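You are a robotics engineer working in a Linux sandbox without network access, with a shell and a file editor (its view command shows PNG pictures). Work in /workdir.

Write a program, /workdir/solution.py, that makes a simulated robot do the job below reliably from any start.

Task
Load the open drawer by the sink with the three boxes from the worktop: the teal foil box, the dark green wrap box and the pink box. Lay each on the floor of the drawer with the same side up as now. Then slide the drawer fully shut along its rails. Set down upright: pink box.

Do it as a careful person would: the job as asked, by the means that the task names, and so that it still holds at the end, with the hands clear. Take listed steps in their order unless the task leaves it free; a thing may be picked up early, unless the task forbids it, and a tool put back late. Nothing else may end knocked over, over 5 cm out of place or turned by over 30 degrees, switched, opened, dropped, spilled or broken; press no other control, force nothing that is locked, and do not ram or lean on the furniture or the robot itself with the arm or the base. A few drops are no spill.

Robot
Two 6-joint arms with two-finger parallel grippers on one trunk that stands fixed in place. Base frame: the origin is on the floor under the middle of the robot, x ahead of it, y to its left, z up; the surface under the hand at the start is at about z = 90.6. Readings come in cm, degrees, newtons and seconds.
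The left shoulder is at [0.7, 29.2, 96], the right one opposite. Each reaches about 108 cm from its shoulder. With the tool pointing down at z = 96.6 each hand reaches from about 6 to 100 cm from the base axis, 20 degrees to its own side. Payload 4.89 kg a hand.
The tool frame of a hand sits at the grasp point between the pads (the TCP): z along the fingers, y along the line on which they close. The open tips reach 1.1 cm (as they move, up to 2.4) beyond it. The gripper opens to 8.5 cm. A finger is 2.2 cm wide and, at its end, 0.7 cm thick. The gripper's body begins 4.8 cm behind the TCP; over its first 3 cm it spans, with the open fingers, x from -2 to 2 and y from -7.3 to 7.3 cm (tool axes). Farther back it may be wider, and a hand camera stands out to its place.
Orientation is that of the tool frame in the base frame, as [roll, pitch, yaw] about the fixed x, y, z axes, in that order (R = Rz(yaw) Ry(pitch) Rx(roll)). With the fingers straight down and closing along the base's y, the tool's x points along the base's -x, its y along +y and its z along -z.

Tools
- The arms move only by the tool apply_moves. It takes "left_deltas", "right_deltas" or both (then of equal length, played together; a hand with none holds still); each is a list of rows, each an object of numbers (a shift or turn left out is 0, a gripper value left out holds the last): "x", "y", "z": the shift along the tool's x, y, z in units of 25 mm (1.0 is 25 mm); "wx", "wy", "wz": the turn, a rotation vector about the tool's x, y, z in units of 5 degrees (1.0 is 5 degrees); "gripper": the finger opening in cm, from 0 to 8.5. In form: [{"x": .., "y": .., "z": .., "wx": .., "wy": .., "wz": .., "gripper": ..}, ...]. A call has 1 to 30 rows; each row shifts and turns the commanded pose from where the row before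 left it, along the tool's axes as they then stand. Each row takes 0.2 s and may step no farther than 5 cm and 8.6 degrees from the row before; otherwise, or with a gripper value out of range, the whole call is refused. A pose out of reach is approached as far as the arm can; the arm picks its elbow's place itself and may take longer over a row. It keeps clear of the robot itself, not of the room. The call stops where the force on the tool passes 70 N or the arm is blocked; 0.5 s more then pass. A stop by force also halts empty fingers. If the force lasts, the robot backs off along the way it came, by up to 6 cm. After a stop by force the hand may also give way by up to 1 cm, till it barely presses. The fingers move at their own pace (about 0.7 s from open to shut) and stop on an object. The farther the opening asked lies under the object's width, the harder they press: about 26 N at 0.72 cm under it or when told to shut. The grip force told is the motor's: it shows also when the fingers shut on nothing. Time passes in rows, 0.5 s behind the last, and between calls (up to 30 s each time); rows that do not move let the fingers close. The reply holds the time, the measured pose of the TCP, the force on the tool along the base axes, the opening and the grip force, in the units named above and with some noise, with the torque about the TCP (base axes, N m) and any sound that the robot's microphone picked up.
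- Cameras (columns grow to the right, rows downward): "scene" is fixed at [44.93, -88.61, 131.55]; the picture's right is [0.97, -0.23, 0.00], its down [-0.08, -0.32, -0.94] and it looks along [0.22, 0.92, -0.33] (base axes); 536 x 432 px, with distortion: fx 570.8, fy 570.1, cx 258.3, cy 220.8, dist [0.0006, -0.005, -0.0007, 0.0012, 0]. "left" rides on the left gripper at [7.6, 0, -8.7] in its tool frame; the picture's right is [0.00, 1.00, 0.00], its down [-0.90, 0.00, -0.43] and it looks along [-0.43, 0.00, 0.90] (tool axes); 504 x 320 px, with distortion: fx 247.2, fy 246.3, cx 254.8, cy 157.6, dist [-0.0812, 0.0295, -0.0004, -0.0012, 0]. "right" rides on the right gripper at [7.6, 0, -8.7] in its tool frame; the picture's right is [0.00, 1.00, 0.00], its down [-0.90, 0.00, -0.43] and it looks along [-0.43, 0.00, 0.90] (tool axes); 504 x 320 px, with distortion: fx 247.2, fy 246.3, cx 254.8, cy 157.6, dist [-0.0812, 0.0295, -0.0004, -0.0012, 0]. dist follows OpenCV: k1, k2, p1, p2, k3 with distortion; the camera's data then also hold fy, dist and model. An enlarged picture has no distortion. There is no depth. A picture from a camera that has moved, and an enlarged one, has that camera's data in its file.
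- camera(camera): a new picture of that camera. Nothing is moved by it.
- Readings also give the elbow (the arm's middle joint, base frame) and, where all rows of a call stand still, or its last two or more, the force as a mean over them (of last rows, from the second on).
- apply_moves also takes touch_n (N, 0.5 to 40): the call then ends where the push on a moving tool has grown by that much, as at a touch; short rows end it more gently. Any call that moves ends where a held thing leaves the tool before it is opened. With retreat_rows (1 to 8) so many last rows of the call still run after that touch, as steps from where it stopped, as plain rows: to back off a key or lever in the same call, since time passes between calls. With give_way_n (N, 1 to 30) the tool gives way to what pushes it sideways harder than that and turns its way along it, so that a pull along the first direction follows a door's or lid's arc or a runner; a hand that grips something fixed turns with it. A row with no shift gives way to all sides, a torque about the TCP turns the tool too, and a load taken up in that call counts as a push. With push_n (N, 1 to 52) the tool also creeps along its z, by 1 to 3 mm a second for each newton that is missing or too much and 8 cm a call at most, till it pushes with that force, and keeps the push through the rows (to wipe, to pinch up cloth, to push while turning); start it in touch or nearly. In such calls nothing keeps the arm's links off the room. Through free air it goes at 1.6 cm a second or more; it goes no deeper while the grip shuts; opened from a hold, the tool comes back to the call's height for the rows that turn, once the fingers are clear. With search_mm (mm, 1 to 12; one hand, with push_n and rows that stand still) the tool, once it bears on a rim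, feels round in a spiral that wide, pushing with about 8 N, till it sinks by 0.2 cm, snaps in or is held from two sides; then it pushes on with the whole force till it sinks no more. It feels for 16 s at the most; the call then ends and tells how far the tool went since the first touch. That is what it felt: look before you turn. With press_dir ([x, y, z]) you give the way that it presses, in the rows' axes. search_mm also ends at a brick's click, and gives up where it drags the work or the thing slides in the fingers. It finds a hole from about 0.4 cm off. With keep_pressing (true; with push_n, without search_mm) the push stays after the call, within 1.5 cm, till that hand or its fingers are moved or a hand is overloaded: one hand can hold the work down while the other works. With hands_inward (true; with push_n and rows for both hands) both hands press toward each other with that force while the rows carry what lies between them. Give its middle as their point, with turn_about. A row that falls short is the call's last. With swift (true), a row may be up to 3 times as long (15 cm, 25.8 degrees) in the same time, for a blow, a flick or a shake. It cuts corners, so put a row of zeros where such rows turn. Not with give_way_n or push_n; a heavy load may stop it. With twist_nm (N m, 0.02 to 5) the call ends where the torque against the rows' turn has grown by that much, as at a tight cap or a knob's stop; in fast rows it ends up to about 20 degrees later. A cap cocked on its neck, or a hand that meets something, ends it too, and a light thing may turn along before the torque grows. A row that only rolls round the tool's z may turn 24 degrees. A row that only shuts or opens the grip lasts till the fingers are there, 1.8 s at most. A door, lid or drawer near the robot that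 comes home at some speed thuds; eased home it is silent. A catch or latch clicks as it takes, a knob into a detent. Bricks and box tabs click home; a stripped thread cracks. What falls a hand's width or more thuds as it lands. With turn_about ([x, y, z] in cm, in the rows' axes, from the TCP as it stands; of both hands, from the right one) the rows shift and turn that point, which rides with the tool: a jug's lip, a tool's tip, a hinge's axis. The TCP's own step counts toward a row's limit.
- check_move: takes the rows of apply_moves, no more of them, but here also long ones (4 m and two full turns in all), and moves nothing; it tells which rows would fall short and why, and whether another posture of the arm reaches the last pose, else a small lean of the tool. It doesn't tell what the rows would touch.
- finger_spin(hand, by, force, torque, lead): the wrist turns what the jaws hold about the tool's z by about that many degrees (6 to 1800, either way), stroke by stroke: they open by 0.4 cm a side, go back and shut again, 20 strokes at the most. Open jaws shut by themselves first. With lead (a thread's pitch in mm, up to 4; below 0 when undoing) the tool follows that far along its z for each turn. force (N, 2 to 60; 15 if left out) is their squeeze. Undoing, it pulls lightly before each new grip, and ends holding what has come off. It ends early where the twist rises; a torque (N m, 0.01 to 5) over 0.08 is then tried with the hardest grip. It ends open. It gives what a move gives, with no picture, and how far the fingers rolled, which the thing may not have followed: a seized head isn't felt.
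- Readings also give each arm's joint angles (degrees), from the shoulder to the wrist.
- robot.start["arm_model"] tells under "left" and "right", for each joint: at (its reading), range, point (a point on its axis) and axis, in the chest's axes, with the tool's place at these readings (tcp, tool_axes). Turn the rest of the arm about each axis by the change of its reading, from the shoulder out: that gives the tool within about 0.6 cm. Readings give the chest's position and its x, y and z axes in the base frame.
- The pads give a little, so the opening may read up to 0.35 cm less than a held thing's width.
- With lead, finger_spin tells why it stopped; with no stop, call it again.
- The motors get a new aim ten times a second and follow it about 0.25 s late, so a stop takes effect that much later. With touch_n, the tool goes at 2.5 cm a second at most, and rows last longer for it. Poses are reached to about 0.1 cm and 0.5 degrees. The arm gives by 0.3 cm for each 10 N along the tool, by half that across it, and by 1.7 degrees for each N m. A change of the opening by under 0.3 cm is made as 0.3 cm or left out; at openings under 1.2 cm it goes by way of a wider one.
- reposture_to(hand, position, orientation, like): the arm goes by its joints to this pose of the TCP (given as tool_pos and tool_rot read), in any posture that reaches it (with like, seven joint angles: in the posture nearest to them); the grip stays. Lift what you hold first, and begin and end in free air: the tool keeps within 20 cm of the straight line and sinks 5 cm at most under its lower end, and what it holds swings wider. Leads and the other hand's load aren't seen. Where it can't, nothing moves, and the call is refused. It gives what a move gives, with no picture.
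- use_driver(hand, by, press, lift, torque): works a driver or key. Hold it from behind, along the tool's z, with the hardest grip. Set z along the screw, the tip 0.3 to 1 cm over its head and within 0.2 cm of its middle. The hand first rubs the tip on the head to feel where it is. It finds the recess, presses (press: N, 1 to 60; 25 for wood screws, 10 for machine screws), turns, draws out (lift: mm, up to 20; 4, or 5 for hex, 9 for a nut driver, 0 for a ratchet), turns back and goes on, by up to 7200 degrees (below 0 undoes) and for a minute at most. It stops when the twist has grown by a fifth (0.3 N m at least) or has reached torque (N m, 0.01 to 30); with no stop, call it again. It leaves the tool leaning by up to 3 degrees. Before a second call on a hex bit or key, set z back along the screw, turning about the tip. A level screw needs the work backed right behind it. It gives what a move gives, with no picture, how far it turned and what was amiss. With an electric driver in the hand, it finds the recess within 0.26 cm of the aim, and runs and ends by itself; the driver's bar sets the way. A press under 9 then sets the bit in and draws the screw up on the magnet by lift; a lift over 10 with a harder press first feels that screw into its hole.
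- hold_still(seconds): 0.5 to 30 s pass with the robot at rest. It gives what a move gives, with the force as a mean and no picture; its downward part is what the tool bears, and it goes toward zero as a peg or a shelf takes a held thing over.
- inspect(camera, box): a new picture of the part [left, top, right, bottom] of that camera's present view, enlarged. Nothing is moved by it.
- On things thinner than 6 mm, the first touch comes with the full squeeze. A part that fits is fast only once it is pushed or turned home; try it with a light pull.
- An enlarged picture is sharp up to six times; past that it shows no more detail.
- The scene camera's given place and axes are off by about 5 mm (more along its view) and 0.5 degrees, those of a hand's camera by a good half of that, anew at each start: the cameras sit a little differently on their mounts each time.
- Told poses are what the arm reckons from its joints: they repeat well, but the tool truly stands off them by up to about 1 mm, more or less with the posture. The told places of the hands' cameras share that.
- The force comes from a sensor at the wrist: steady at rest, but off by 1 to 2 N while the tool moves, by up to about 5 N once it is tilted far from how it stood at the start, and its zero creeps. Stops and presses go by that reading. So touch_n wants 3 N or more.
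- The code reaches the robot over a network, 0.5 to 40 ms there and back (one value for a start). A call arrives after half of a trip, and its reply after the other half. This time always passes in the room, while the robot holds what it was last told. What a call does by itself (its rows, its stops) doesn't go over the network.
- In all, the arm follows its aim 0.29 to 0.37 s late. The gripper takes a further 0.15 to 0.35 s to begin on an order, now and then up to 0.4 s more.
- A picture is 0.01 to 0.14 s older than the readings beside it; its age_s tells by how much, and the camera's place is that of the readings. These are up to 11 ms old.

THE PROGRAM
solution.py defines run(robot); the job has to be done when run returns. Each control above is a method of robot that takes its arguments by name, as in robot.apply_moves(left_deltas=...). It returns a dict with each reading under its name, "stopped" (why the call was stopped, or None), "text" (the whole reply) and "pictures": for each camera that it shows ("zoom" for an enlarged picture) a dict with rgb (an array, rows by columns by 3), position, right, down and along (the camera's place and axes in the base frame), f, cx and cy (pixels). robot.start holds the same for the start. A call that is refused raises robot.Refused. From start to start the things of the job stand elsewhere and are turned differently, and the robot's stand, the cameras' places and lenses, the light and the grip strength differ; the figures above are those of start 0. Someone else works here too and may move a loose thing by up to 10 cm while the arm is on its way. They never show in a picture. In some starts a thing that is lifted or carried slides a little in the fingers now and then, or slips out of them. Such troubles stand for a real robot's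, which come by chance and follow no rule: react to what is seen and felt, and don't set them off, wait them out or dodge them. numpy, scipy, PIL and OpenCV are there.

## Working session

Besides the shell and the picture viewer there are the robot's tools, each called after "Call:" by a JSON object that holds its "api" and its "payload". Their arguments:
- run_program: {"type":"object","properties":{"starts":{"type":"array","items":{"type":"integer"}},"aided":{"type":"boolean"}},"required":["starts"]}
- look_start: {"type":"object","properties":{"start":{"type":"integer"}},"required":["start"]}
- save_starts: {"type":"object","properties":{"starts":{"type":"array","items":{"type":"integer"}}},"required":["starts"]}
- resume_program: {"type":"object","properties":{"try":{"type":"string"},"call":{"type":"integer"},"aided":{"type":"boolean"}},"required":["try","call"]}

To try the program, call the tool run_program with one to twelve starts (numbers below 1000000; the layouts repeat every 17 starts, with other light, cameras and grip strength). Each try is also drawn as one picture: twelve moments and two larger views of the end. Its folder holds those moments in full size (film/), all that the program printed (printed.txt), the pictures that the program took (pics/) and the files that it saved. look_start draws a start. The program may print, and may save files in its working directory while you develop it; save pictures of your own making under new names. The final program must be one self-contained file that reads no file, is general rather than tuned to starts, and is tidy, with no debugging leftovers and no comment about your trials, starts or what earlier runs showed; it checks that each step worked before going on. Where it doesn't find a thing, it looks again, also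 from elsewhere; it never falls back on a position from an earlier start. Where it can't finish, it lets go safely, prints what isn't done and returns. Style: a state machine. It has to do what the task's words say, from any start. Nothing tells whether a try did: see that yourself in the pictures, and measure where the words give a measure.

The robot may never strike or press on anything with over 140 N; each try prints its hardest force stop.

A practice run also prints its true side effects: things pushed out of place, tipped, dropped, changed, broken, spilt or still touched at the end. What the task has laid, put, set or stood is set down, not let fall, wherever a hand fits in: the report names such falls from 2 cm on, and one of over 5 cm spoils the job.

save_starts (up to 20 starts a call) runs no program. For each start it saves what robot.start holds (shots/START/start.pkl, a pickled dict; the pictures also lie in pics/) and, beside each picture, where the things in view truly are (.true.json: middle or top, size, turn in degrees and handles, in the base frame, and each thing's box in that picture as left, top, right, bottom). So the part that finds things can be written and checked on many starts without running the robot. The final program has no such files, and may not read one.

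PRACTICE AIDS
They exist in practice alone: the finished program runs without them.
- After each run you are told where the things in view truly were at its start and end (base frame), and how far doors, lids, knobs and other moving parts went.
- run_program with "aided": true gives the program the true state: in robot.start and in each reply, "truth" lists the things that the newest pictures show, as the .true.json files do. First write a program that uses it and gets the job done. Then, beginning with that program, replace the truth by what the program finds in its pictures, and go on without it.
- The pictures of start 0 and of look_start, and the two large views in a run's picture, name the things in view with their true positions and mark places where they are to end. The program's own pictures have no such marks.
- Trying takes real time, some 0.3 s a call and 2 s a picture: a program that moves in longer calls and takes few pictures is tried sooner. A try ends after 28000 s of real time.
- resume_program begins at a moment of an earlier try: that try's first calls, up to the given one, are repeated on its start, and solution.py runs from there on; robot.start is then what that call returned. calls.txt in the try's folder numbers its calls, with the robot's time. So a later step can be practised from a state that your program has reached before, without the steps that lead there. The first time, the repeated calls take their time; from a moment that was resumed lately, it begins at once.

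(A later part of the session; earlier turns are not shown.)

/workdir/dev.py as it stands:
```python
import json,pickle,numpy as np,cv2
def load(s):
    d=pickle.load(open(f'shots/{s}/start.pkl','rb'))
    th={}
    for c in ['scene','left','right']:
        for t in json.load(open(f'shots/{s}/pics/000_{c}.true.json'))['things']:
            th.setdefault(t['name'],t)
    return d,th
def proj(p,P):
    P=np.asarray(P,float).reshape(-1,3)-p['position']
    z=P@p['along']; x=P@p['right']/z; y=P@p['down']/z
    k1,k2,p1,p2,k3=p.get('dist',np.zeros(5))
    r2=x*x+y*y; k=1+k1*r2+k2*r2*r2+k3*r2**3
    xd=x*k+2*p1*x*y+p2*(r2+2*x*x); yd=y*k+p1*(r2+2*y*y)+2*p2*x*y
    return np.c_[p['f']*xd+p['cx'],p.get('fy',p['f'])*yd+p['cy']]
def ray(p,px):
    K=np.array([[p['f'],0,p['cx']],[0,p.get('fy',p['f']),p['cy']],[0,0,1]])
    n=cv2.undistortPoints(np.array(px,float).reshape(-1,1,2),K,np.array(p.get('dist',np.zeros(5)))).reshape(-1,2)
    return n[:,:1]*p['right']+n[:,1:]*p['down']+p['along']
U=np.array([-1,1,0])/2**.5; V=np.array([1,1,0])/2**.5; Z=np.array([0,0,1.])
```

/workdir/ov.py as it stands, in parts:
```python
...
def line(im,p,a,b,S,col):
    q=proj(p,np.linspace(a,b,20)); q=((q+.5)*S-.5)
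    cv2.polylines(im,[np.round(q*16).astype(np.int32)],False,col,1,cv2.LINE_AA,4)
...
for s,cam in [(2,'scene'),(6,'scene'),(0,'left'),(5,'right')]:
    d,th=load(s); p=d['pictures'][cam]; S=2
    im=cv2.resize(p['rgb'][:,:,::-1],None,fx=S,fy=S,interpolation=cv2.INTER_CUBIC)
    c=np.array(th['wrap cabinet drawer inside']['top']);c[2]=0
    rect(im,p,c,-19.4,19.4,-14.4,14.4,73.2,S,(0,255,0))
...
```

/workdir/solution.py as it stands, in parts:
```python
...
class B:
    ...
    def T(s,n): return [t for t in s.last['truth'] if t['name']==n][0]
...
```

```bash
cd /workdir; cut -c1-330 runs/003_start4/printed.txt | grep -e '^---'; cat > logm.py <<'E'
import pickle,sys,cv2,numpy as np
def pics(run):
    L=pickle.load(open(run+'/log.pkl','rb')); out=[]
    for r in L[1:]:
        for c,p in r.get('pictures',{}).items(): out.append((r.get('tag',''),c,p,r))
    return out
def sheet(ims,path,cols=3,w=560):
    h=int(w*320/504); T=[]
    for tag,im in ims:
        s=min(w/im.shape[1],h/im.shape[0]); im=cv2.resize(im,None,fx=s,fy=s,interpolation=cv2.INTER_CUBIC)
        t=np.zeros((h,w,3),np.uint8); t[:im.shape[0],:im.shape[1]]=im[:h,:w]; cv2.putText(t,tag,(4,16),0,.55,(0,255,255),2); T.append(t)
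    while len(T)%cols: T.append(np.zeros_like(T[0]))
    cv2.imwrite(path,np.vstack([np.hstack(T[i:i+cols]) for i in range(0,len(T),cols)]))
if __name__=='__main__':
    P=pics(sys.argv[1]); a,b=int(sys.argv[2]),int(sys.argv[3])
    sheet([(f'{i} {t}',p['rgb'][:,:,::-1].copy()) for i,(t,c,p,r) in enumerate(P) if a<=i<b],sys.argv[4])
    print(len(P))
E
python3 logm.py runs/003_start4 0 15 v/a.png; python3 logm.py runs/003_start4 15 40 v/b.png
```

```text
--- eye 3.7 [46.27, -31.68, 124.35] [-179.9, 0.1, -180.0] F [-0.1, -0.6, -0.7] T [0.1, -0.02, -0.01] 8.51 0.1 None [] []
--- drawer a 6.5 [57.74, -4.29, 114.01] [179.9, -12.2, 134.9] F [-1.5, -1.1, -1.2] T [0.17, -0.18, -0.05] 8.51 0.2 None [] []
--- drawer b 10.2 [57.09, -3.56, 114.01] [179.9, -12.0, -134.8] F [-0.3, -0.4, -1.2] T [0.06, -0.04, 0.01] 8.51 0.0 None [] []
--- drawer c 13.8 [53.54, -0.07, 113.97] [179.7, -12.3, -45.3] F [0.7, -0.7, -1.2] T [0.06, 0.05, -0.03] 8.51 0.0 None [] []
--- drawer c 17.3 [53.62, -0.04, 113.96] [-179.8, -11.8, -134.7] F [0.0, -0.8, -0.6] T [0.12, -0.01, -0.01] 8.51 0.0 None [] []
--- eye 19.3 [53.61, -0.03, 113.96] [-179.8, -11.8, -134.6] F [0.1, -0.7, -0.6] T [0.11, 0.0, 0.0] 8.51 0.0 None [] []
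--- eye 22.8 [74.66, -14.31, 119.69] [-180.0, 10.0, 134.6] F [0.8, 0.0, -0.8] T [-0.02, 0.1, -0.04] 8.51 0.1 None [] []
--- hover 26.6 [75.49, -17.19, 107.88] [179.8, 0.0, -127.7] F [-0.1, -0.6, 0.0] T [0.09, -0.02, 0.0] 7.52 0.0 None [] [('foil', [79.8, -11.7, 93.9], 142.0, 0, None)]
--- hover 28.1 [75.5, -17.18, 101.84] [-180.0, 0.0, -128.1] F [-0.7, -0.6, 0.2] T [0.09, -0.12, 0.0] 7.52 0.0 None [] [('foil', [79.8, -11.7, 93.9], 142.0, 0, None)]
--- hover 29.5 [75.52, -17.24, 98.97] [-180.0, 0.1, -128.1] F [-0.1, -1.2, -0.7] T [0.17, -0.02, -0.01] 7.52 0.1 None [] [('foil', [79.8, -11.7, 93.9], 142.0, 0, None)]
--- hover 30.9 [75.49, -17.22, 98.87] [-180.0, 0.0, -128.1] F [-0.2, -1.0, -1.3] T [0.14, -0.04, 0.01] 7.52 0.0 None [] [('foil', [79.8, -11.7, 93.9], 142.0, 0, None)]
--- hover 32.2 [75.49, -17.22, 98.88] [-180.0, 0.0, -128.1] F [-0.3, -1.0, -1.4] T [0.14, -0.06, 0.01] 7.52 0.1 None [] [('foil', [79.8, -11.7, 93.9], 142.0, 0, None)]
--- foil c 34.7 [75.49, -17.22, 94.51] [179.9, 0.0, -127.6] F [0.0, -0.9, -0.3] T [0.13, 0.0, 0.01] 7.52 0.1 None [] [('foil', [79.8, -11.7, 93.9], 142.0, 0, None)]
--- shut 37.2 [75.46, -17.24, 94.56] [180.0, 0.0, -127.6] F [-0.3, -1.6, -0.5] T [0.21, -0.07, -0.03] 4.67 24.5 None [] [('foil', [79.7, -11.7, 93.9], 142.0, 0, None)]
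--- still 38.2 [75.46, -17.24, 94.56] [180.0, -0.1, -127.7] F [-1.1, -1.5, -0.5] T [0.05, -0.07, 0.0] 4.67 24.2 None [] [('foil', [79.7, -11.7, 93.9], 142.0, 0, None)]
--- lift 40.0 [75.47, -17.21, 97.42] [180.0, -0.1, -128.1] F [0.2, -0.8, -3.8] T [-0.03, 0.13, -0.02] 4.67 24.9 None [] [('foil', [79.8, -11.8, 96.8], 141.0, 0, None)]
--- still 41.5 [75.47, -17.21, 97.42] [180.0, -0.1, -128.1] F [0.3, -0.6, -3.7] T [-0.06, 0.15, -0.01] 4.67 24.4 None [] [('foil', [79.8, -11.8, 96.8], 141.0, 0, None)]
--- still 47.1 [75.47, -17.21, 97.41] [180.0, -0.1, -128.1] F [0.2, -0.7, -3.7] T [-0.06, 0.13, -0.01] 4.67 24.6 None [] [('foil', [79.8, -11.8, 96.7], 141.0, 0, None)]
--- out 48.7 [71.24, -12.91, 97.54] [-180.0, 0.1, -127.7] F [0.1, -1.0, -3.4] T [0.0, 0.11, -0.01] 4.67 24.6 None [] [('foil', [75.5, -7.4, 96.9], 142.0, 0, None)]
--- out 50.8 [59.23, -5.7, 97.49] [-180.0, 0.2, -128.2] F [0.1, -1.1, -3.2] T [0.03, 0.11, 0.0] 4.67 24.7 None [] [('foil', [63.6, -0.3, 96.8], 141.0, 0, None)]
--- over 54.5 [46.76, -3.16, 97.45] [179.9, 0.1, 135.2] F [0.3, -0.3, -2.1] T [0.16, 0.17, 0.0] 4.67 24.6 None [] [('foil', [51.7, -8.1, 96.8], 45.0, 0, None)]
--- eye 56.4 [46.77, -3.16, 97.45] [179.9, 0.1, 135.2] F [0.3, -0.6, -2.2] T [0.22, 0.16, 0.0] 4.67 24.4 None [] [('foil', [51.7, -8.1, 96.8], 45.0, 0, None)]
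--- in 65.1 [46.73, -3.18, 78.01] [180.0, 0.0, 134.8] F [-0.4, -0.9, -2.9] T [0.25, 0.06, 0.0] 4.67 24.3 None [] [('foil', [51.6, -8.2, 77.3], 44.0, 0, None)]
--- down 67.4 [46.77, -3.16, 76.42] [-180.0, 0.4, 134.7] F [-0.2, -0.9, -1.9] T [0.11, -0.06, -0.02] 4.67 24.7 stopped in row 9 (right hand): the force on the tool changed by as much as was asked; the commanded pose now lies on the row's line, as far along as the tool got [] [('foil', [51.6, -8.1, 75.8], 44.0, 0, None)]
--- open 68.8 [46.78, -3.16, 76.43] [180.0, -0.2, 134.7] F [0.0, -1.1, 0.4] T [0.15, -0.03, -0.02] 6.23 0.0 None [] [('foil', [51.6, -8.1, 75.7], 44.0, 0, None)]
--- up 71.9 [46.74, -3.04, 105.02] [-179.8, -0.1, 135.2] F [-0.6, -0.8, -0.9] T [0.11, -0.1, -0.02] 6.23 0.1 None [] [('foil', [51.6, -8.1, 75.7], 44.0, 0, None)]
--- drawer a 73.8 [57.71, -4.28, 114.0] [179.9, -11.7, 134.9] F [-1.6, -0.7, -0.8] T [0.09, -0.21, -0.04] 6.19 0.0 None [] [('foil', [51.6, -8.1, 75.7], 44.0, 0, None)]
--- pre 76.7 [37.1, 16.27, 98.83] [-179.9, 17.9, 134.9] F [0.3, 0.1, -0.4] T [-0.02, 0.01, -0.04] 0.0 33.5 None [] [('foil', [51.6, -8.1, 75.7], 44.0, 0, None), ('wrap', [56.5, -3.0, 77.0], None, None, 39.0)]
--- pre2 79.1 [37.23, 16.38, 78.76] [-180.0, 18.0, 135.2] F [1.4, -0.5, -0.8] T [0.03, 0.15, -0.04] 0.0 33.0 None [] [('foil', [51.6, -8.1, 75.7], 44.0, 0, None), ('wrap', [56.5, -3.0, 77.0], None, None, 39.0)]
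--- touch 81.4 [39.41, 14.01, 78.76] [-180.0, 18.1, 135.2] F [0.7, -0.3, 0.0] T [0.02, 0.07, -0.05] 0.0 33.2 stopped in row 9 (right hand): the force on the tool changed by as much as was asked; the commanded pose now lies on the row's line, as far along as the tool got [] [('foil', [51.9, -8.4, 75.7], 44.0, 0, None), ('wrap', [
--- push 86.9 [54.75, -1.25, 78.86] [-179.9, 17.8, 134.9] F [-1.0, 1.4, -0.2] T [0.09, 0.19, -0.06] 0.0 30.9 None [] [('foil', [66.9, -23.5, 75.7], 44.0, 0, None), ('wrap', [71.8, -18.3, 77.0], None, None, 17.32)]
--- push 91.0 [64.76, -11.26, 78.93] [-180.0, 18.2, 135.0] F [-1.7, 2.0, -0.4] T [0.03, 0.07, -0.04] 0.0 30.8 None [] [('foil', [77.0, -33.5, 75.7], 44.0, 0, None), ('wrap', [81.8, -28.3, 77.0], None, None, 3.16)]
--- home 94.6 [67.02, -13.54, 78.73] [180.0, 17.9, 135.1] F [0.8, 0.4, -0.7] T [0.07, 0.16, -0.04] 0.0 33.0 stopped in row 15 (right hand): the force on the tool changed by as much as was asked; the commanded pose now lies on the row's line, as far along as the tool got ['heard'] [('foil', [79.9, -36.4, 75.7], 44.0, 0, None), ('
--- back 96.1 [61.91, -8.42, 78.88] [-180.0, 18.2, 135.1] F [0.7, -0.5, -0.4] T [0.06, 0.04, -0.03] 0.0 32.9 None [] [('foil', [79.9, -36.4, 75.7], 44.0, 0, None), ('wrap', [84.1, -30.5, 77.0], None, None, -0.0)]
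--- drawer a 99.1 [59.15, -5.79, 114.04] [179.7, -12.1, 135.1] F [-0.9, -0.6, -0.9] T [0.11, -0.12, -0.03] 0.0 33.3 None [] [('foil', [79.9, -36.4, 75.7], 44.0, 0, None), ('wrap', [84.1, -30.5, 77.0], None, None, -0.0)]
31
31
```

View /workdir/v/a.png

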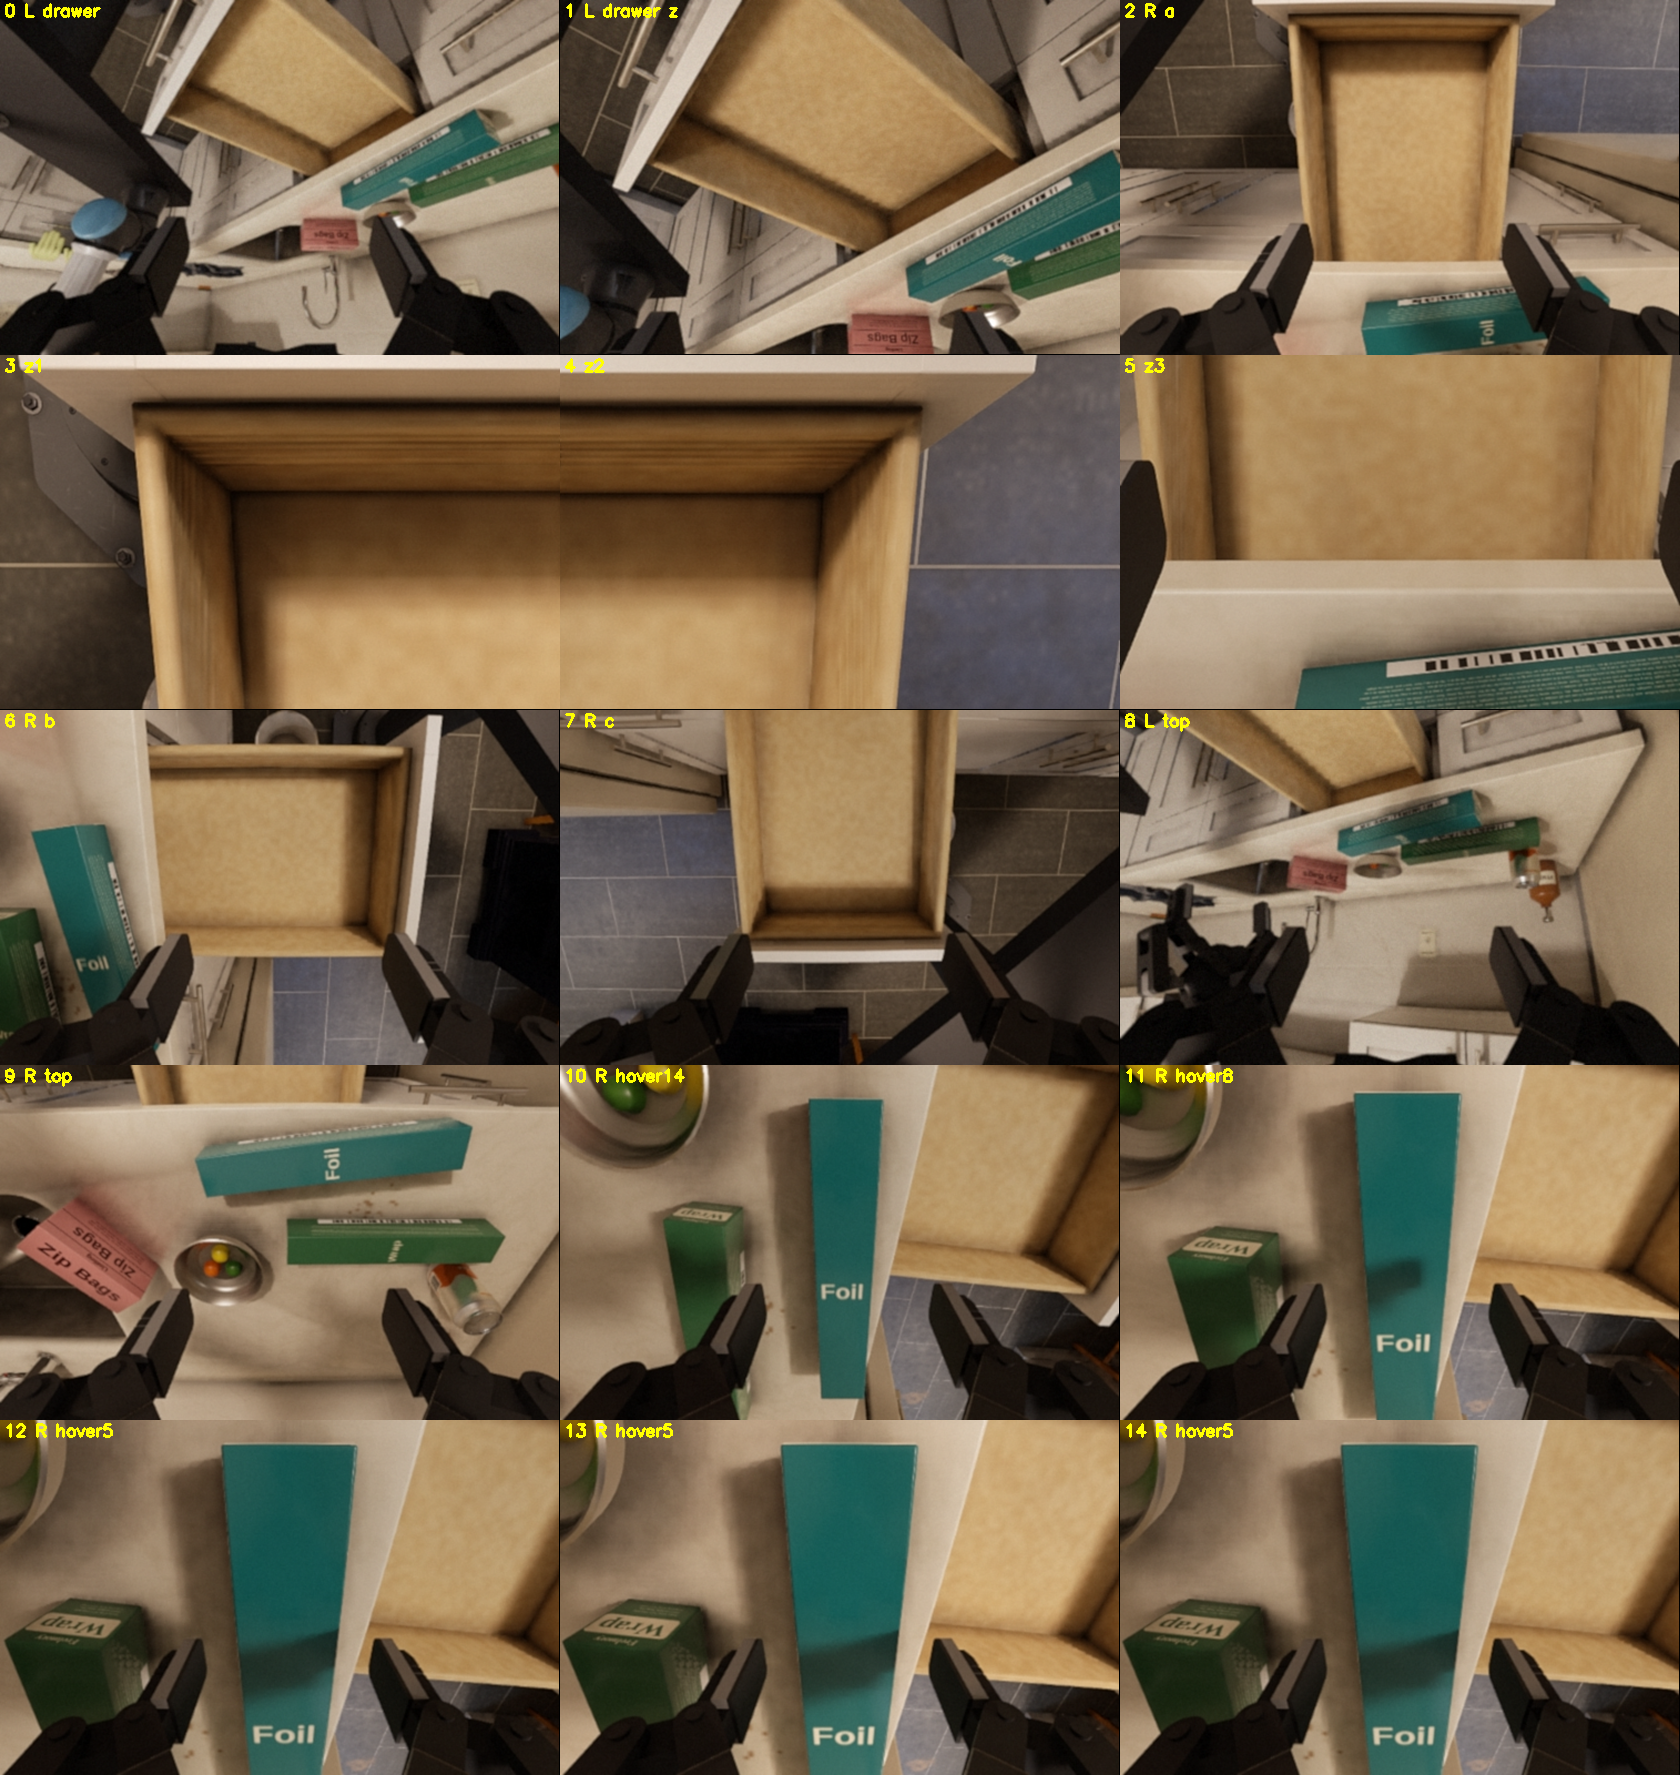

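View /workdir/v/b.png

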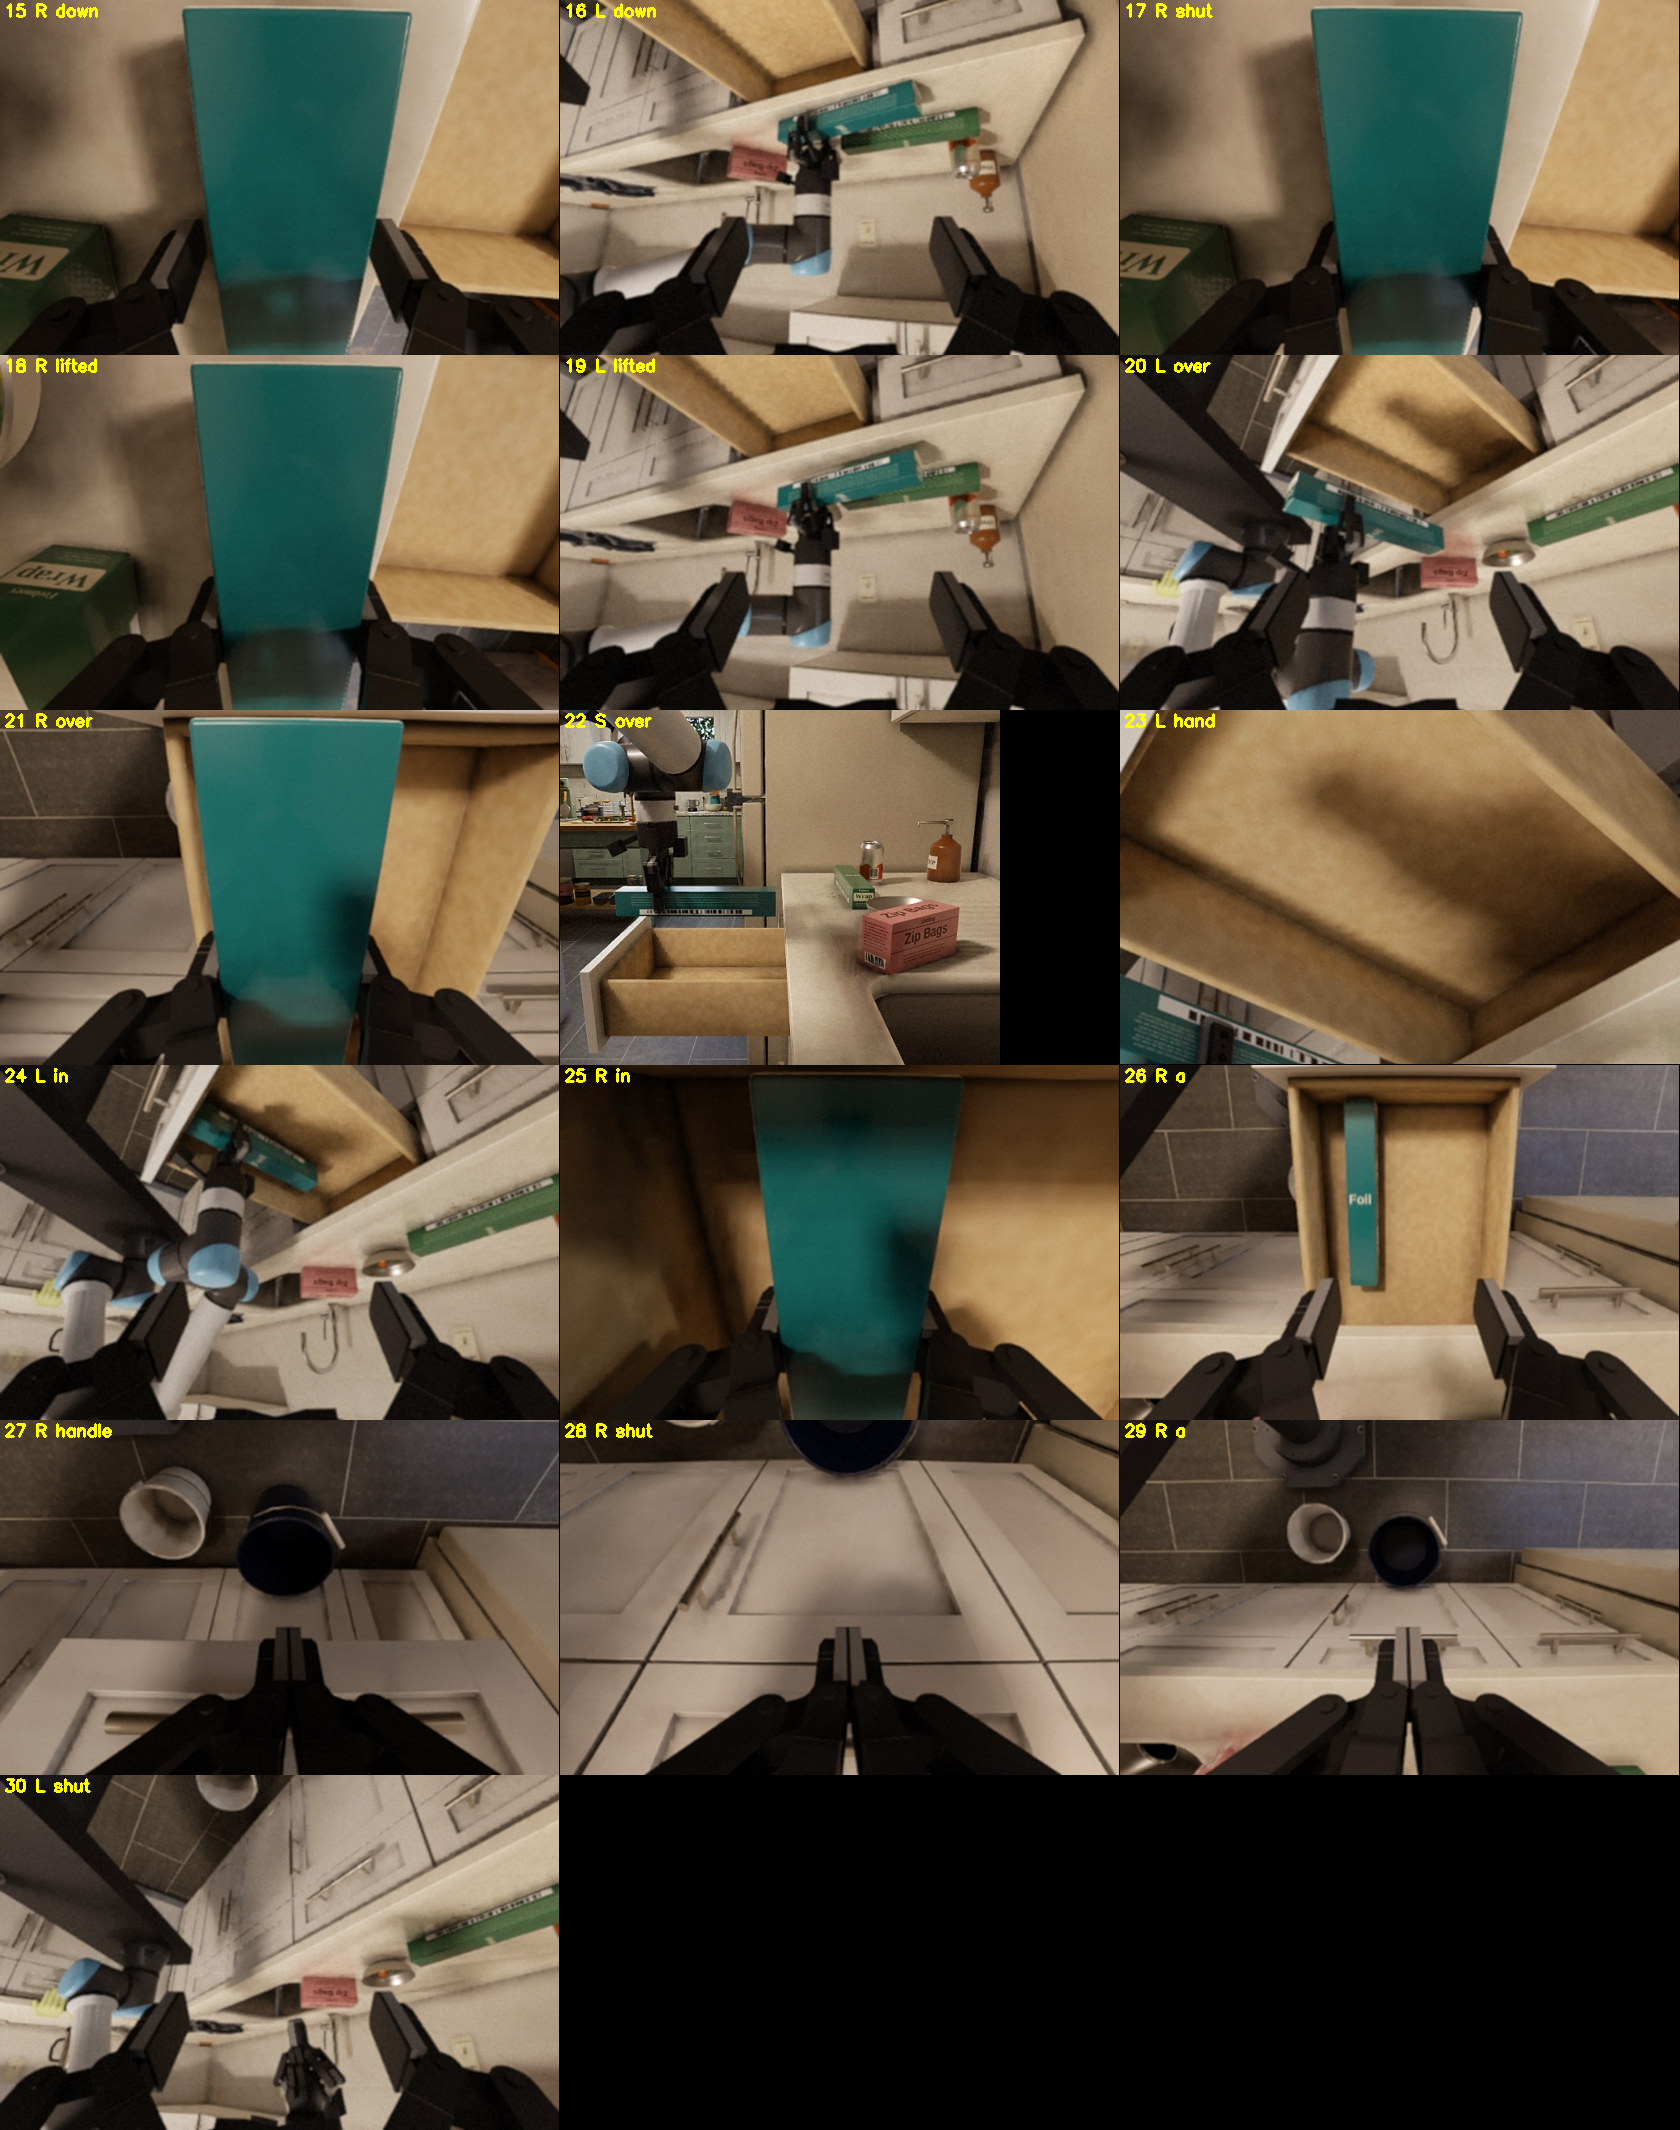

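Call:
{"api": "save_starts", "payload": {"starts": [17,18,19,20,21,22,23,24,25,26,27,28,29,30,31,32,33,34,35,36]}}

```text
shots/17: start.pkl, pics/000_scene.true.json, pics/000_right.true.json, pics/000_left.true.json
shots/18: start.pkl, pics/000_scene.true.json, pics/000_right.true.json, pics/000_left.true.json
shots/19: start.pkl, pics/000_scene.true.json, pics/000_right.true.json, pics/000_left.true.json
shots/20: start.pkl, pics/000_scene.true.json, pics/000_right.true.json, pics/000_left.true.json
shots/21: start.pkl, pics/000_scene.true.json, pics/000_right.true.json, pics/000_left.true.json
shots/22: start.pkl, pics/000_scene.true.json, pics/000_right.true.json, pics/000_left.true.json
shots/23: start.pkl, pics/000_scene.true.json, pics/000_right.true.json, pics/000_left.true.json
shots/24: start.pkl, pics/000_scene.true.json, pics/000_right.true.json, pics/000_left.true.json
shots/25: start.pkl, pics/000_scene.true.json, pics/000_right.true.json, pics/000_left.true.json
shots/26: start.pkl, pics/000_scene.true.json, pics/000_right.true.json, pics/000_left.true.json
shots/27: start.pkl, pics/000_scene.true.json, pics/000_right.true.json, pics/000_left.true.json
shots/28: start.pkl, pics/000_scene.true.json, pics/000_right.true.json, pics/000_left.true.json
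shots/29: start.pkl, pics/000_scene.true.json, pics/000_right.true.json, pics/000_left.true.json
shots/30: start.pkl, pics/000_scene.true.json, pics/000_right.true.json, pics/000_left.true.json
shots/31: start.pkl, pics/000_scene.true.json, pics/000_right.true.json, pics/000_left.true.json
shots/32: start.pkl, pics/000_scene.true.json, pics/000_right.true.json, pics/000_left.true.json
shots/33: start.pkl, pics/000_scene.true.json, pics/000_right.true.json, pics/000_left.true.json
shots/34: start.pkl, pics/000_scene.true.json, pics/000_right.true.json, pics/000_left.true.json
shots/35: start.pkl, pics/000_scene.true.json, pics/000_right.true.json, pics/000_left.true.json
shots/36: start.pkl, pics/000_scene.true.json, pics/000_right.true.json, pics/000_left.true.json
```

Call:
{"api": "save_starts", "payload": {"starts": [37,38,39,40,41,42,43,44,45,46,47,48,49,50,51,52,53,54,55,56]}}

```text
shots/37: start.pkl, pics/000_scene.true.json, pics/000_right.true.json, pics/000_left.true.json
shots/38: start.pkl, pics/000_scene.true.json, pics/000_right.true.json, pics/000_left.true.json
shots/39: start.pkl, pics/000_scene.true.json, pics/000_right.true.json, pics/000_left.true.json
shots/40: start.pkl, pics/000_scene.true.json, pics/000_right.true.json, pics/000_left.true.json
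shots/41: start.pkl, pics/000_scene.true.json, pics/000_right.true.json, pics/000_left.true.json
shots/42: start.pkl, pics/000_scene.true.json, pics/000_right.true.json, pics/000_left.true.json
shots/43: start.pkl, pics/000_scene.true.json, pics/000_right.true.json, pics/000_left.true.json
shots/44: start.pkl, pics/000_scene.true.json, pics/000_right.true.json, pics/000_left.true.json
shots/45: start.pkl, pics/000_scene.true.json, pics/000_right.true.json, pics/000_left.true.json
shots/46: start.pkl, pics/000_scene.true.json, pics/000_right.true.json, pics/000_left.true.json
shots/47: start.pkl, pics/000_scene.true.json, pics/000_right.true.json, pics/000_left.true.json
shots/48: start.pkl, pics/000_scene.true.json, pics/000_right.true.json, pics/000_left.true.json
shots/49: start.pkl, pics/000_scene.true.json, pics/000_right.true.json, pics/000_left.true.json
shots/50: start.pkl, pics/000_scene.true.json, pics/000_right.true.json, pics/000_left.true.json
shots/51: start.pkl, pics/000_scene.true.json, pics/000_right.true.json, pics/000_left.true.json
shots/52: start.pkl, pics/000_scene.true.json, pics/000_right.true.json, pics/000_left.true.json
shots/53: start.pkl, pics/000_scene.true.json, pics/000_right.true.json, pics/000_left.true.json
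shots/54: start.pkl, pics/000_scene.true.json, pics/000_right.true.json, pics/000_left.true.json
shots/55: start.pkl, pics/000_scene.true.json, pics/000_right.true.json, pics/000_left.true.json
shots/56: start.pkl, pics/000_scene.true.json, pics/000_right.true.json, pics/000_left.true.json
```

```bash
cd /workdir; cat > tri.py <<'E'
from dev import *
from logm import pics
# rectify pictures on a level plane, in the drawer's frame, with a 1 cm grid of ticks
def rectify(p,c,z,u0,u1,v0,v1,S):
    u,v=np.meshgrid(np.arange(u0,u1,1/S),np.arange(v0,v1,1/S))
    q=proj(p,c+u[...,None]*U+v[...,None]*V+z*Z).reshape(*u.shape,2).astype(np.float32)
    return cv2.remap(p['rgb'],q[...,0],q[...,1],cv2.INTER_CUBIC)
if __name__=='__main__':
    P=pics('runs/003_start4'); c=np.array([59.2,-5.7,0]); out=[]
    for z in (73.2,84,87):
        row=[]
        for i in (2,6,7,0):
            im=rectify(P[i][2],c,z,-20,30,-24,24,10)[:,:,::-1].copy()
            for u in range(-20,30,5): cv2.line(im,((u+20)*10,0),((u+20)*10,480),(0,255,0) if u else (0,0,255),1)
            for v in range(-20,24,5): cv2.line(im,(0,(v+24)*10),(500,(v+24)*10),(0,255,0) if v else (0,0,255),1)
            row.append(im)
        out.append(np.hstack(row))
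    cv2.imwrite('v/a.png',np.vstack(out))
E
python3 tri.py
```

```text
(no output)
```

View /workdir/v/a.png

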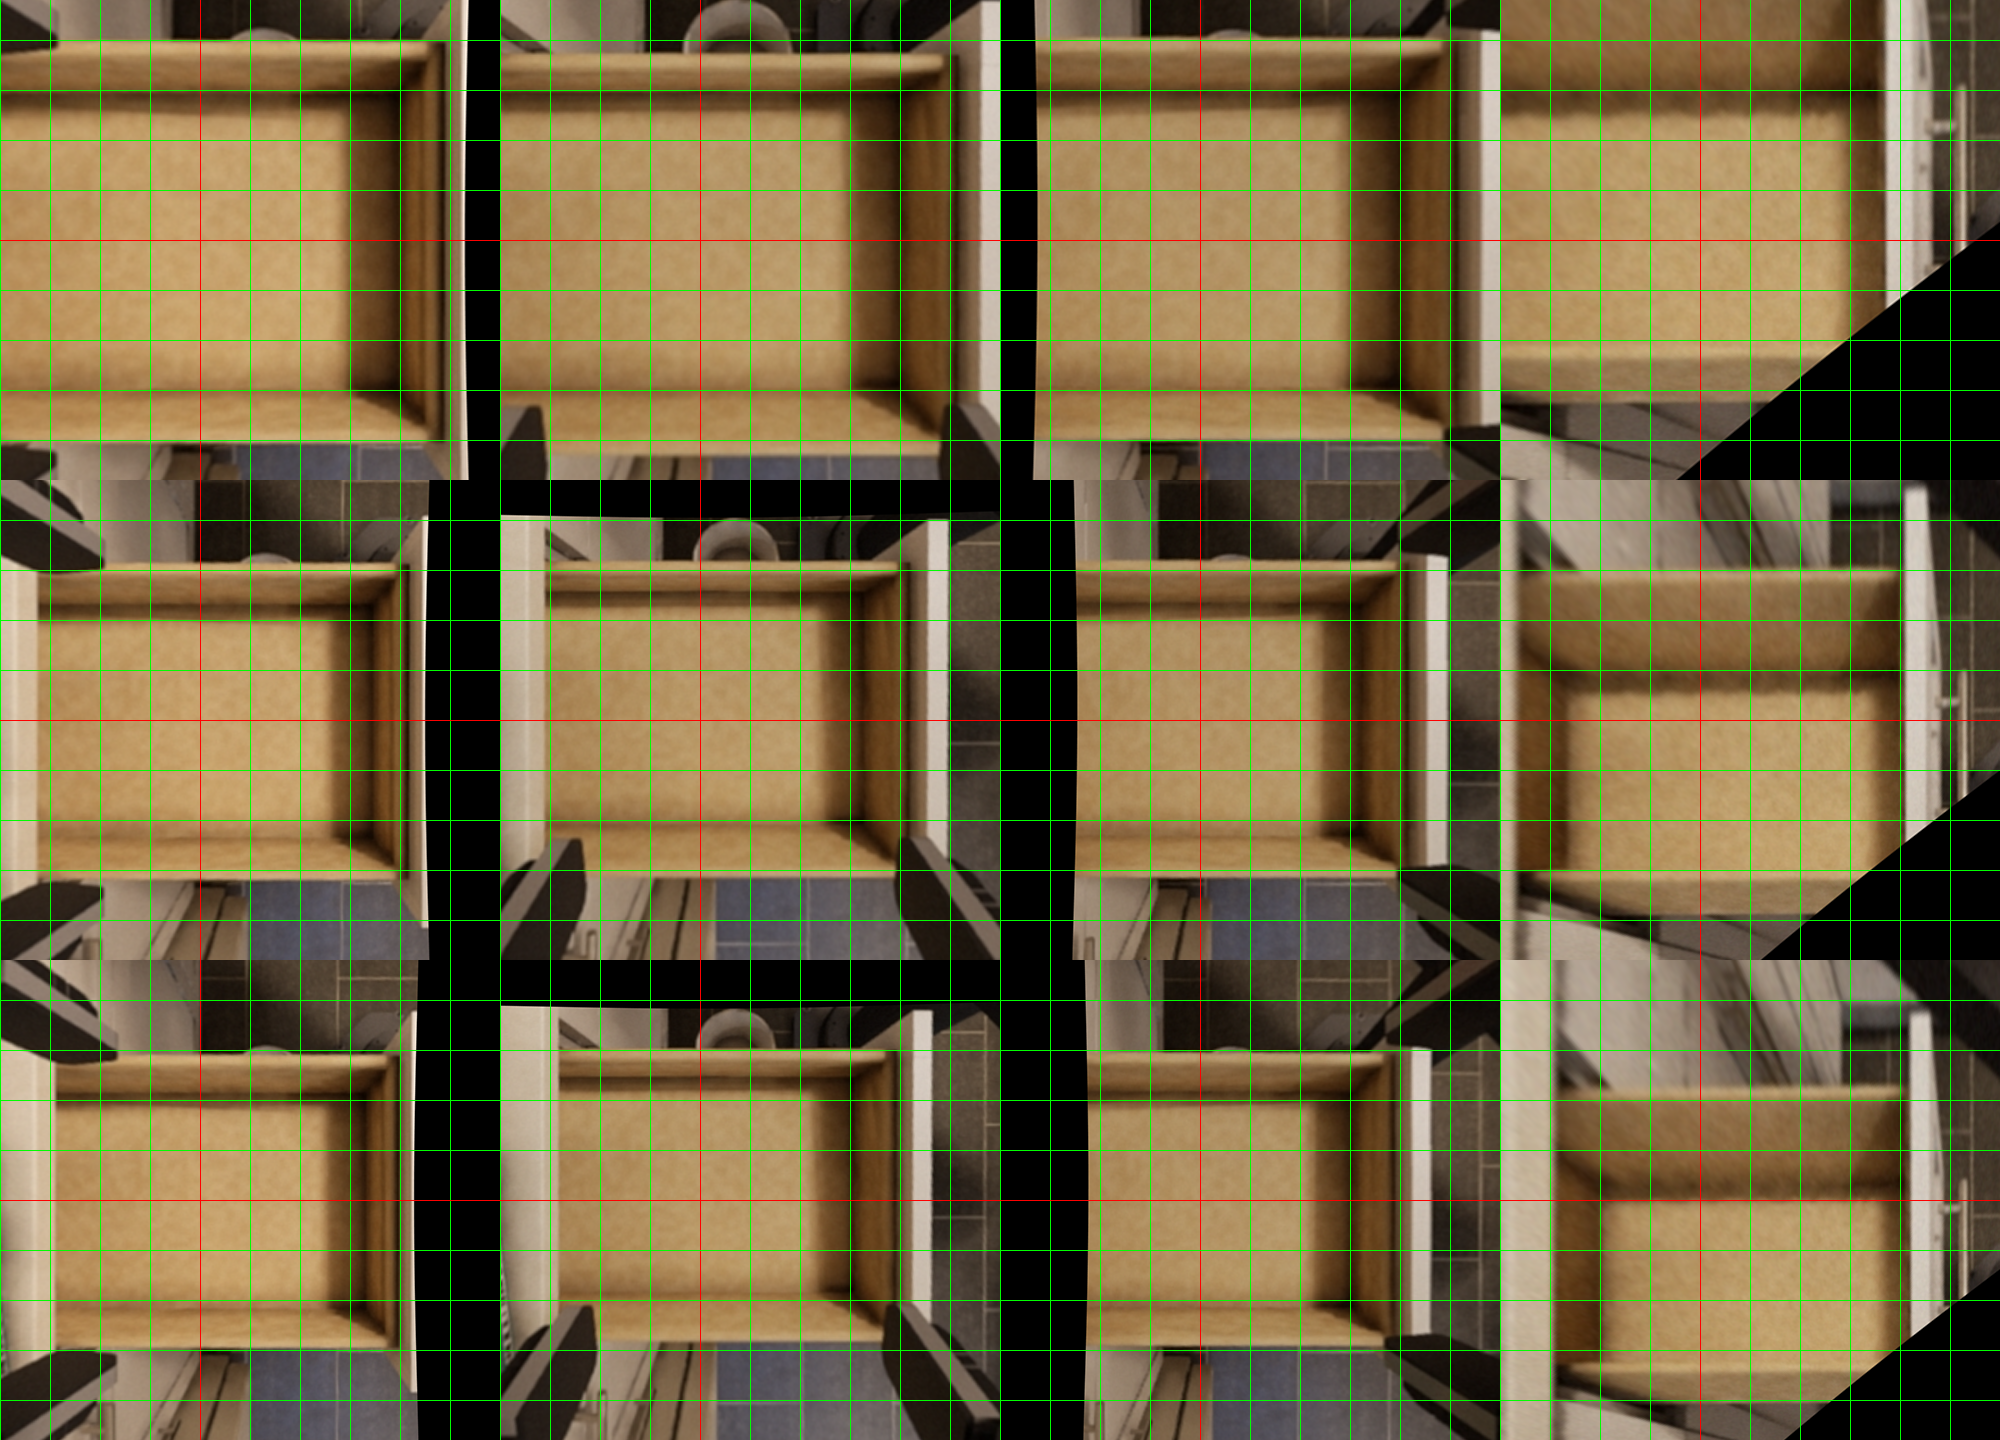

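```bash
cd /workdir; cat > col.py <<'E'
from dev import *
import matplotlib; matplotlib.use('Agg'); import matplotlib.pyplot as plt
rng=np.random.default_rng(0)
D={k:[] for k in['foil box','wrap box','zip bags box','wood','top']}
def samp(p,P):
    q=proj(p,P); h,w=p['rgb'].shape[:2]; ok=(q[:,0]>2)&(q[:,0]<w-3)&(q[:,1]>2)&(q[:,1]<h-3)
    im=cv2.GaussianBlur(p['rgb'].astype(np.float32),(0,0),1)
    c=im[q[ok,1].round().astype(int),q[ok,0].round().astype(int)]
    return c[c.max(1)>45]
for s in range(57):
    d,th=load(s)
    for cam in('left','right'):
        p=d['pictures'][cam]
        for n in('foil box','wrap box','zip bags box'):
            t=th[n]; a=np.radians(t['yaw']); R=np.array([[np.cos(a),-np.sin(a),0],[np.sin(a),np.cos(a),0],[0,0,1]])
            P=(rng.uniform(-1,1,(60,3))*(np.array(t['size'])/2-1))@R.T+t['centre']
            D[n].append(samp(p,P))
        c=np.array(th['wrap cabinet drawer inside']['top'])
        D['wood'].append(samp(p,c+rng.uniform(-8,18,(60,1))*U+rng.uniform(-14,14,(60,1))*V))
        D['top'].append(samp(p,c+18.2*Z+rng.uniform(-19,-14,(60,1))*U+rng.uniform(-40,10,(60,1))*V))
fig,ax=plt.subplots(1,2,figsize=(18,9))
for n,col in zip(D,['c','g','m','orange','k']):
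    c=np.vstack(D[n])+4; a=np.log(c[:,0]/c[:,1]); b=np.log(c[:,2]/c[:,1])
    ax[0].plot(a,b,'.',ms=2,color=col); ax[1].plot(a,c[:,1],'.',ms=2,color=col)
ax[0].grid(); ax[1].grid(); plt.tight_layout(); plt.savefig('v/a.png',dpi=90)
E
python3 col.py
```

```text
Traceback (most recent call last):
  File "/workdir/col.py", line 2, in <module>
    import matplotlib; matplotlib.use('Agg'); import matplotlib.pyplot as plt
    ^^^^^^^^^^^^^^^^^
ModuleNotFoundError: No module named 'matplotlib'
```

```bash
cd /workdir; python3 - <<'E'
s=open('col.py').read()
s=s.replace("import matplotlib; matplotlib.use('Agg'); import matplotlib.pyplot as plt\n","")
s=s[:s.index('fig,ax')]+'''
im=np.full((800,1700,3),255,np.uint8)
X=lambda a:int((a+2)*280); Y=lambda b:int(250-b*400)
for a in np.arange(-2,1.01,.25): cv2.line(im,(X(a),0),(X(a),800),(220,220,220)); cv2.putText(im,f'{a:.2f}',(X(a),790),0,.4,(0,0,0)); cv2.line(im,(X(a)+850,0),(X(a)+850,800),(220,220,220)); cv2.putText(im,f'{a:.2f}',(X(a)+850,790),0,.4,(0,0,0))
for b in np.arange(-1.25,.6,.25): cv2.line(im,(0,Y(b)),(840,Y(b)),(220,220,220)); cv2.putText(im,f'{b:.2f}',(0,Y(b)),0,.4,(0,0,0))
for g in range(0,256,25): cv2.putText(im,str(g),(850,780-g*3),0,.4,(0,0,0))
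for n,col in zip(D,[(200,200,0),(0,160,0),(255,0,255),(0,140,255),(0,0,0)]):
    c=np.vstack(D[n])+4; a=np.log(c[:,0]/c[:,1]); b=np.log(c[:,2]/c[:,1])
    for i in range(len(a)):
        cv2.circle(im,(X(a[i]),Y(b[i])),1,col,-1); cv2.circle(im,(X(a[i])+850,int(780-c[i,1]*3)),1,col,-1)
cv2.imwrite('v/a.png',im)
'''
open('col.py','w').write(s)
E
python3 col.py
```

```text
(no output)
```

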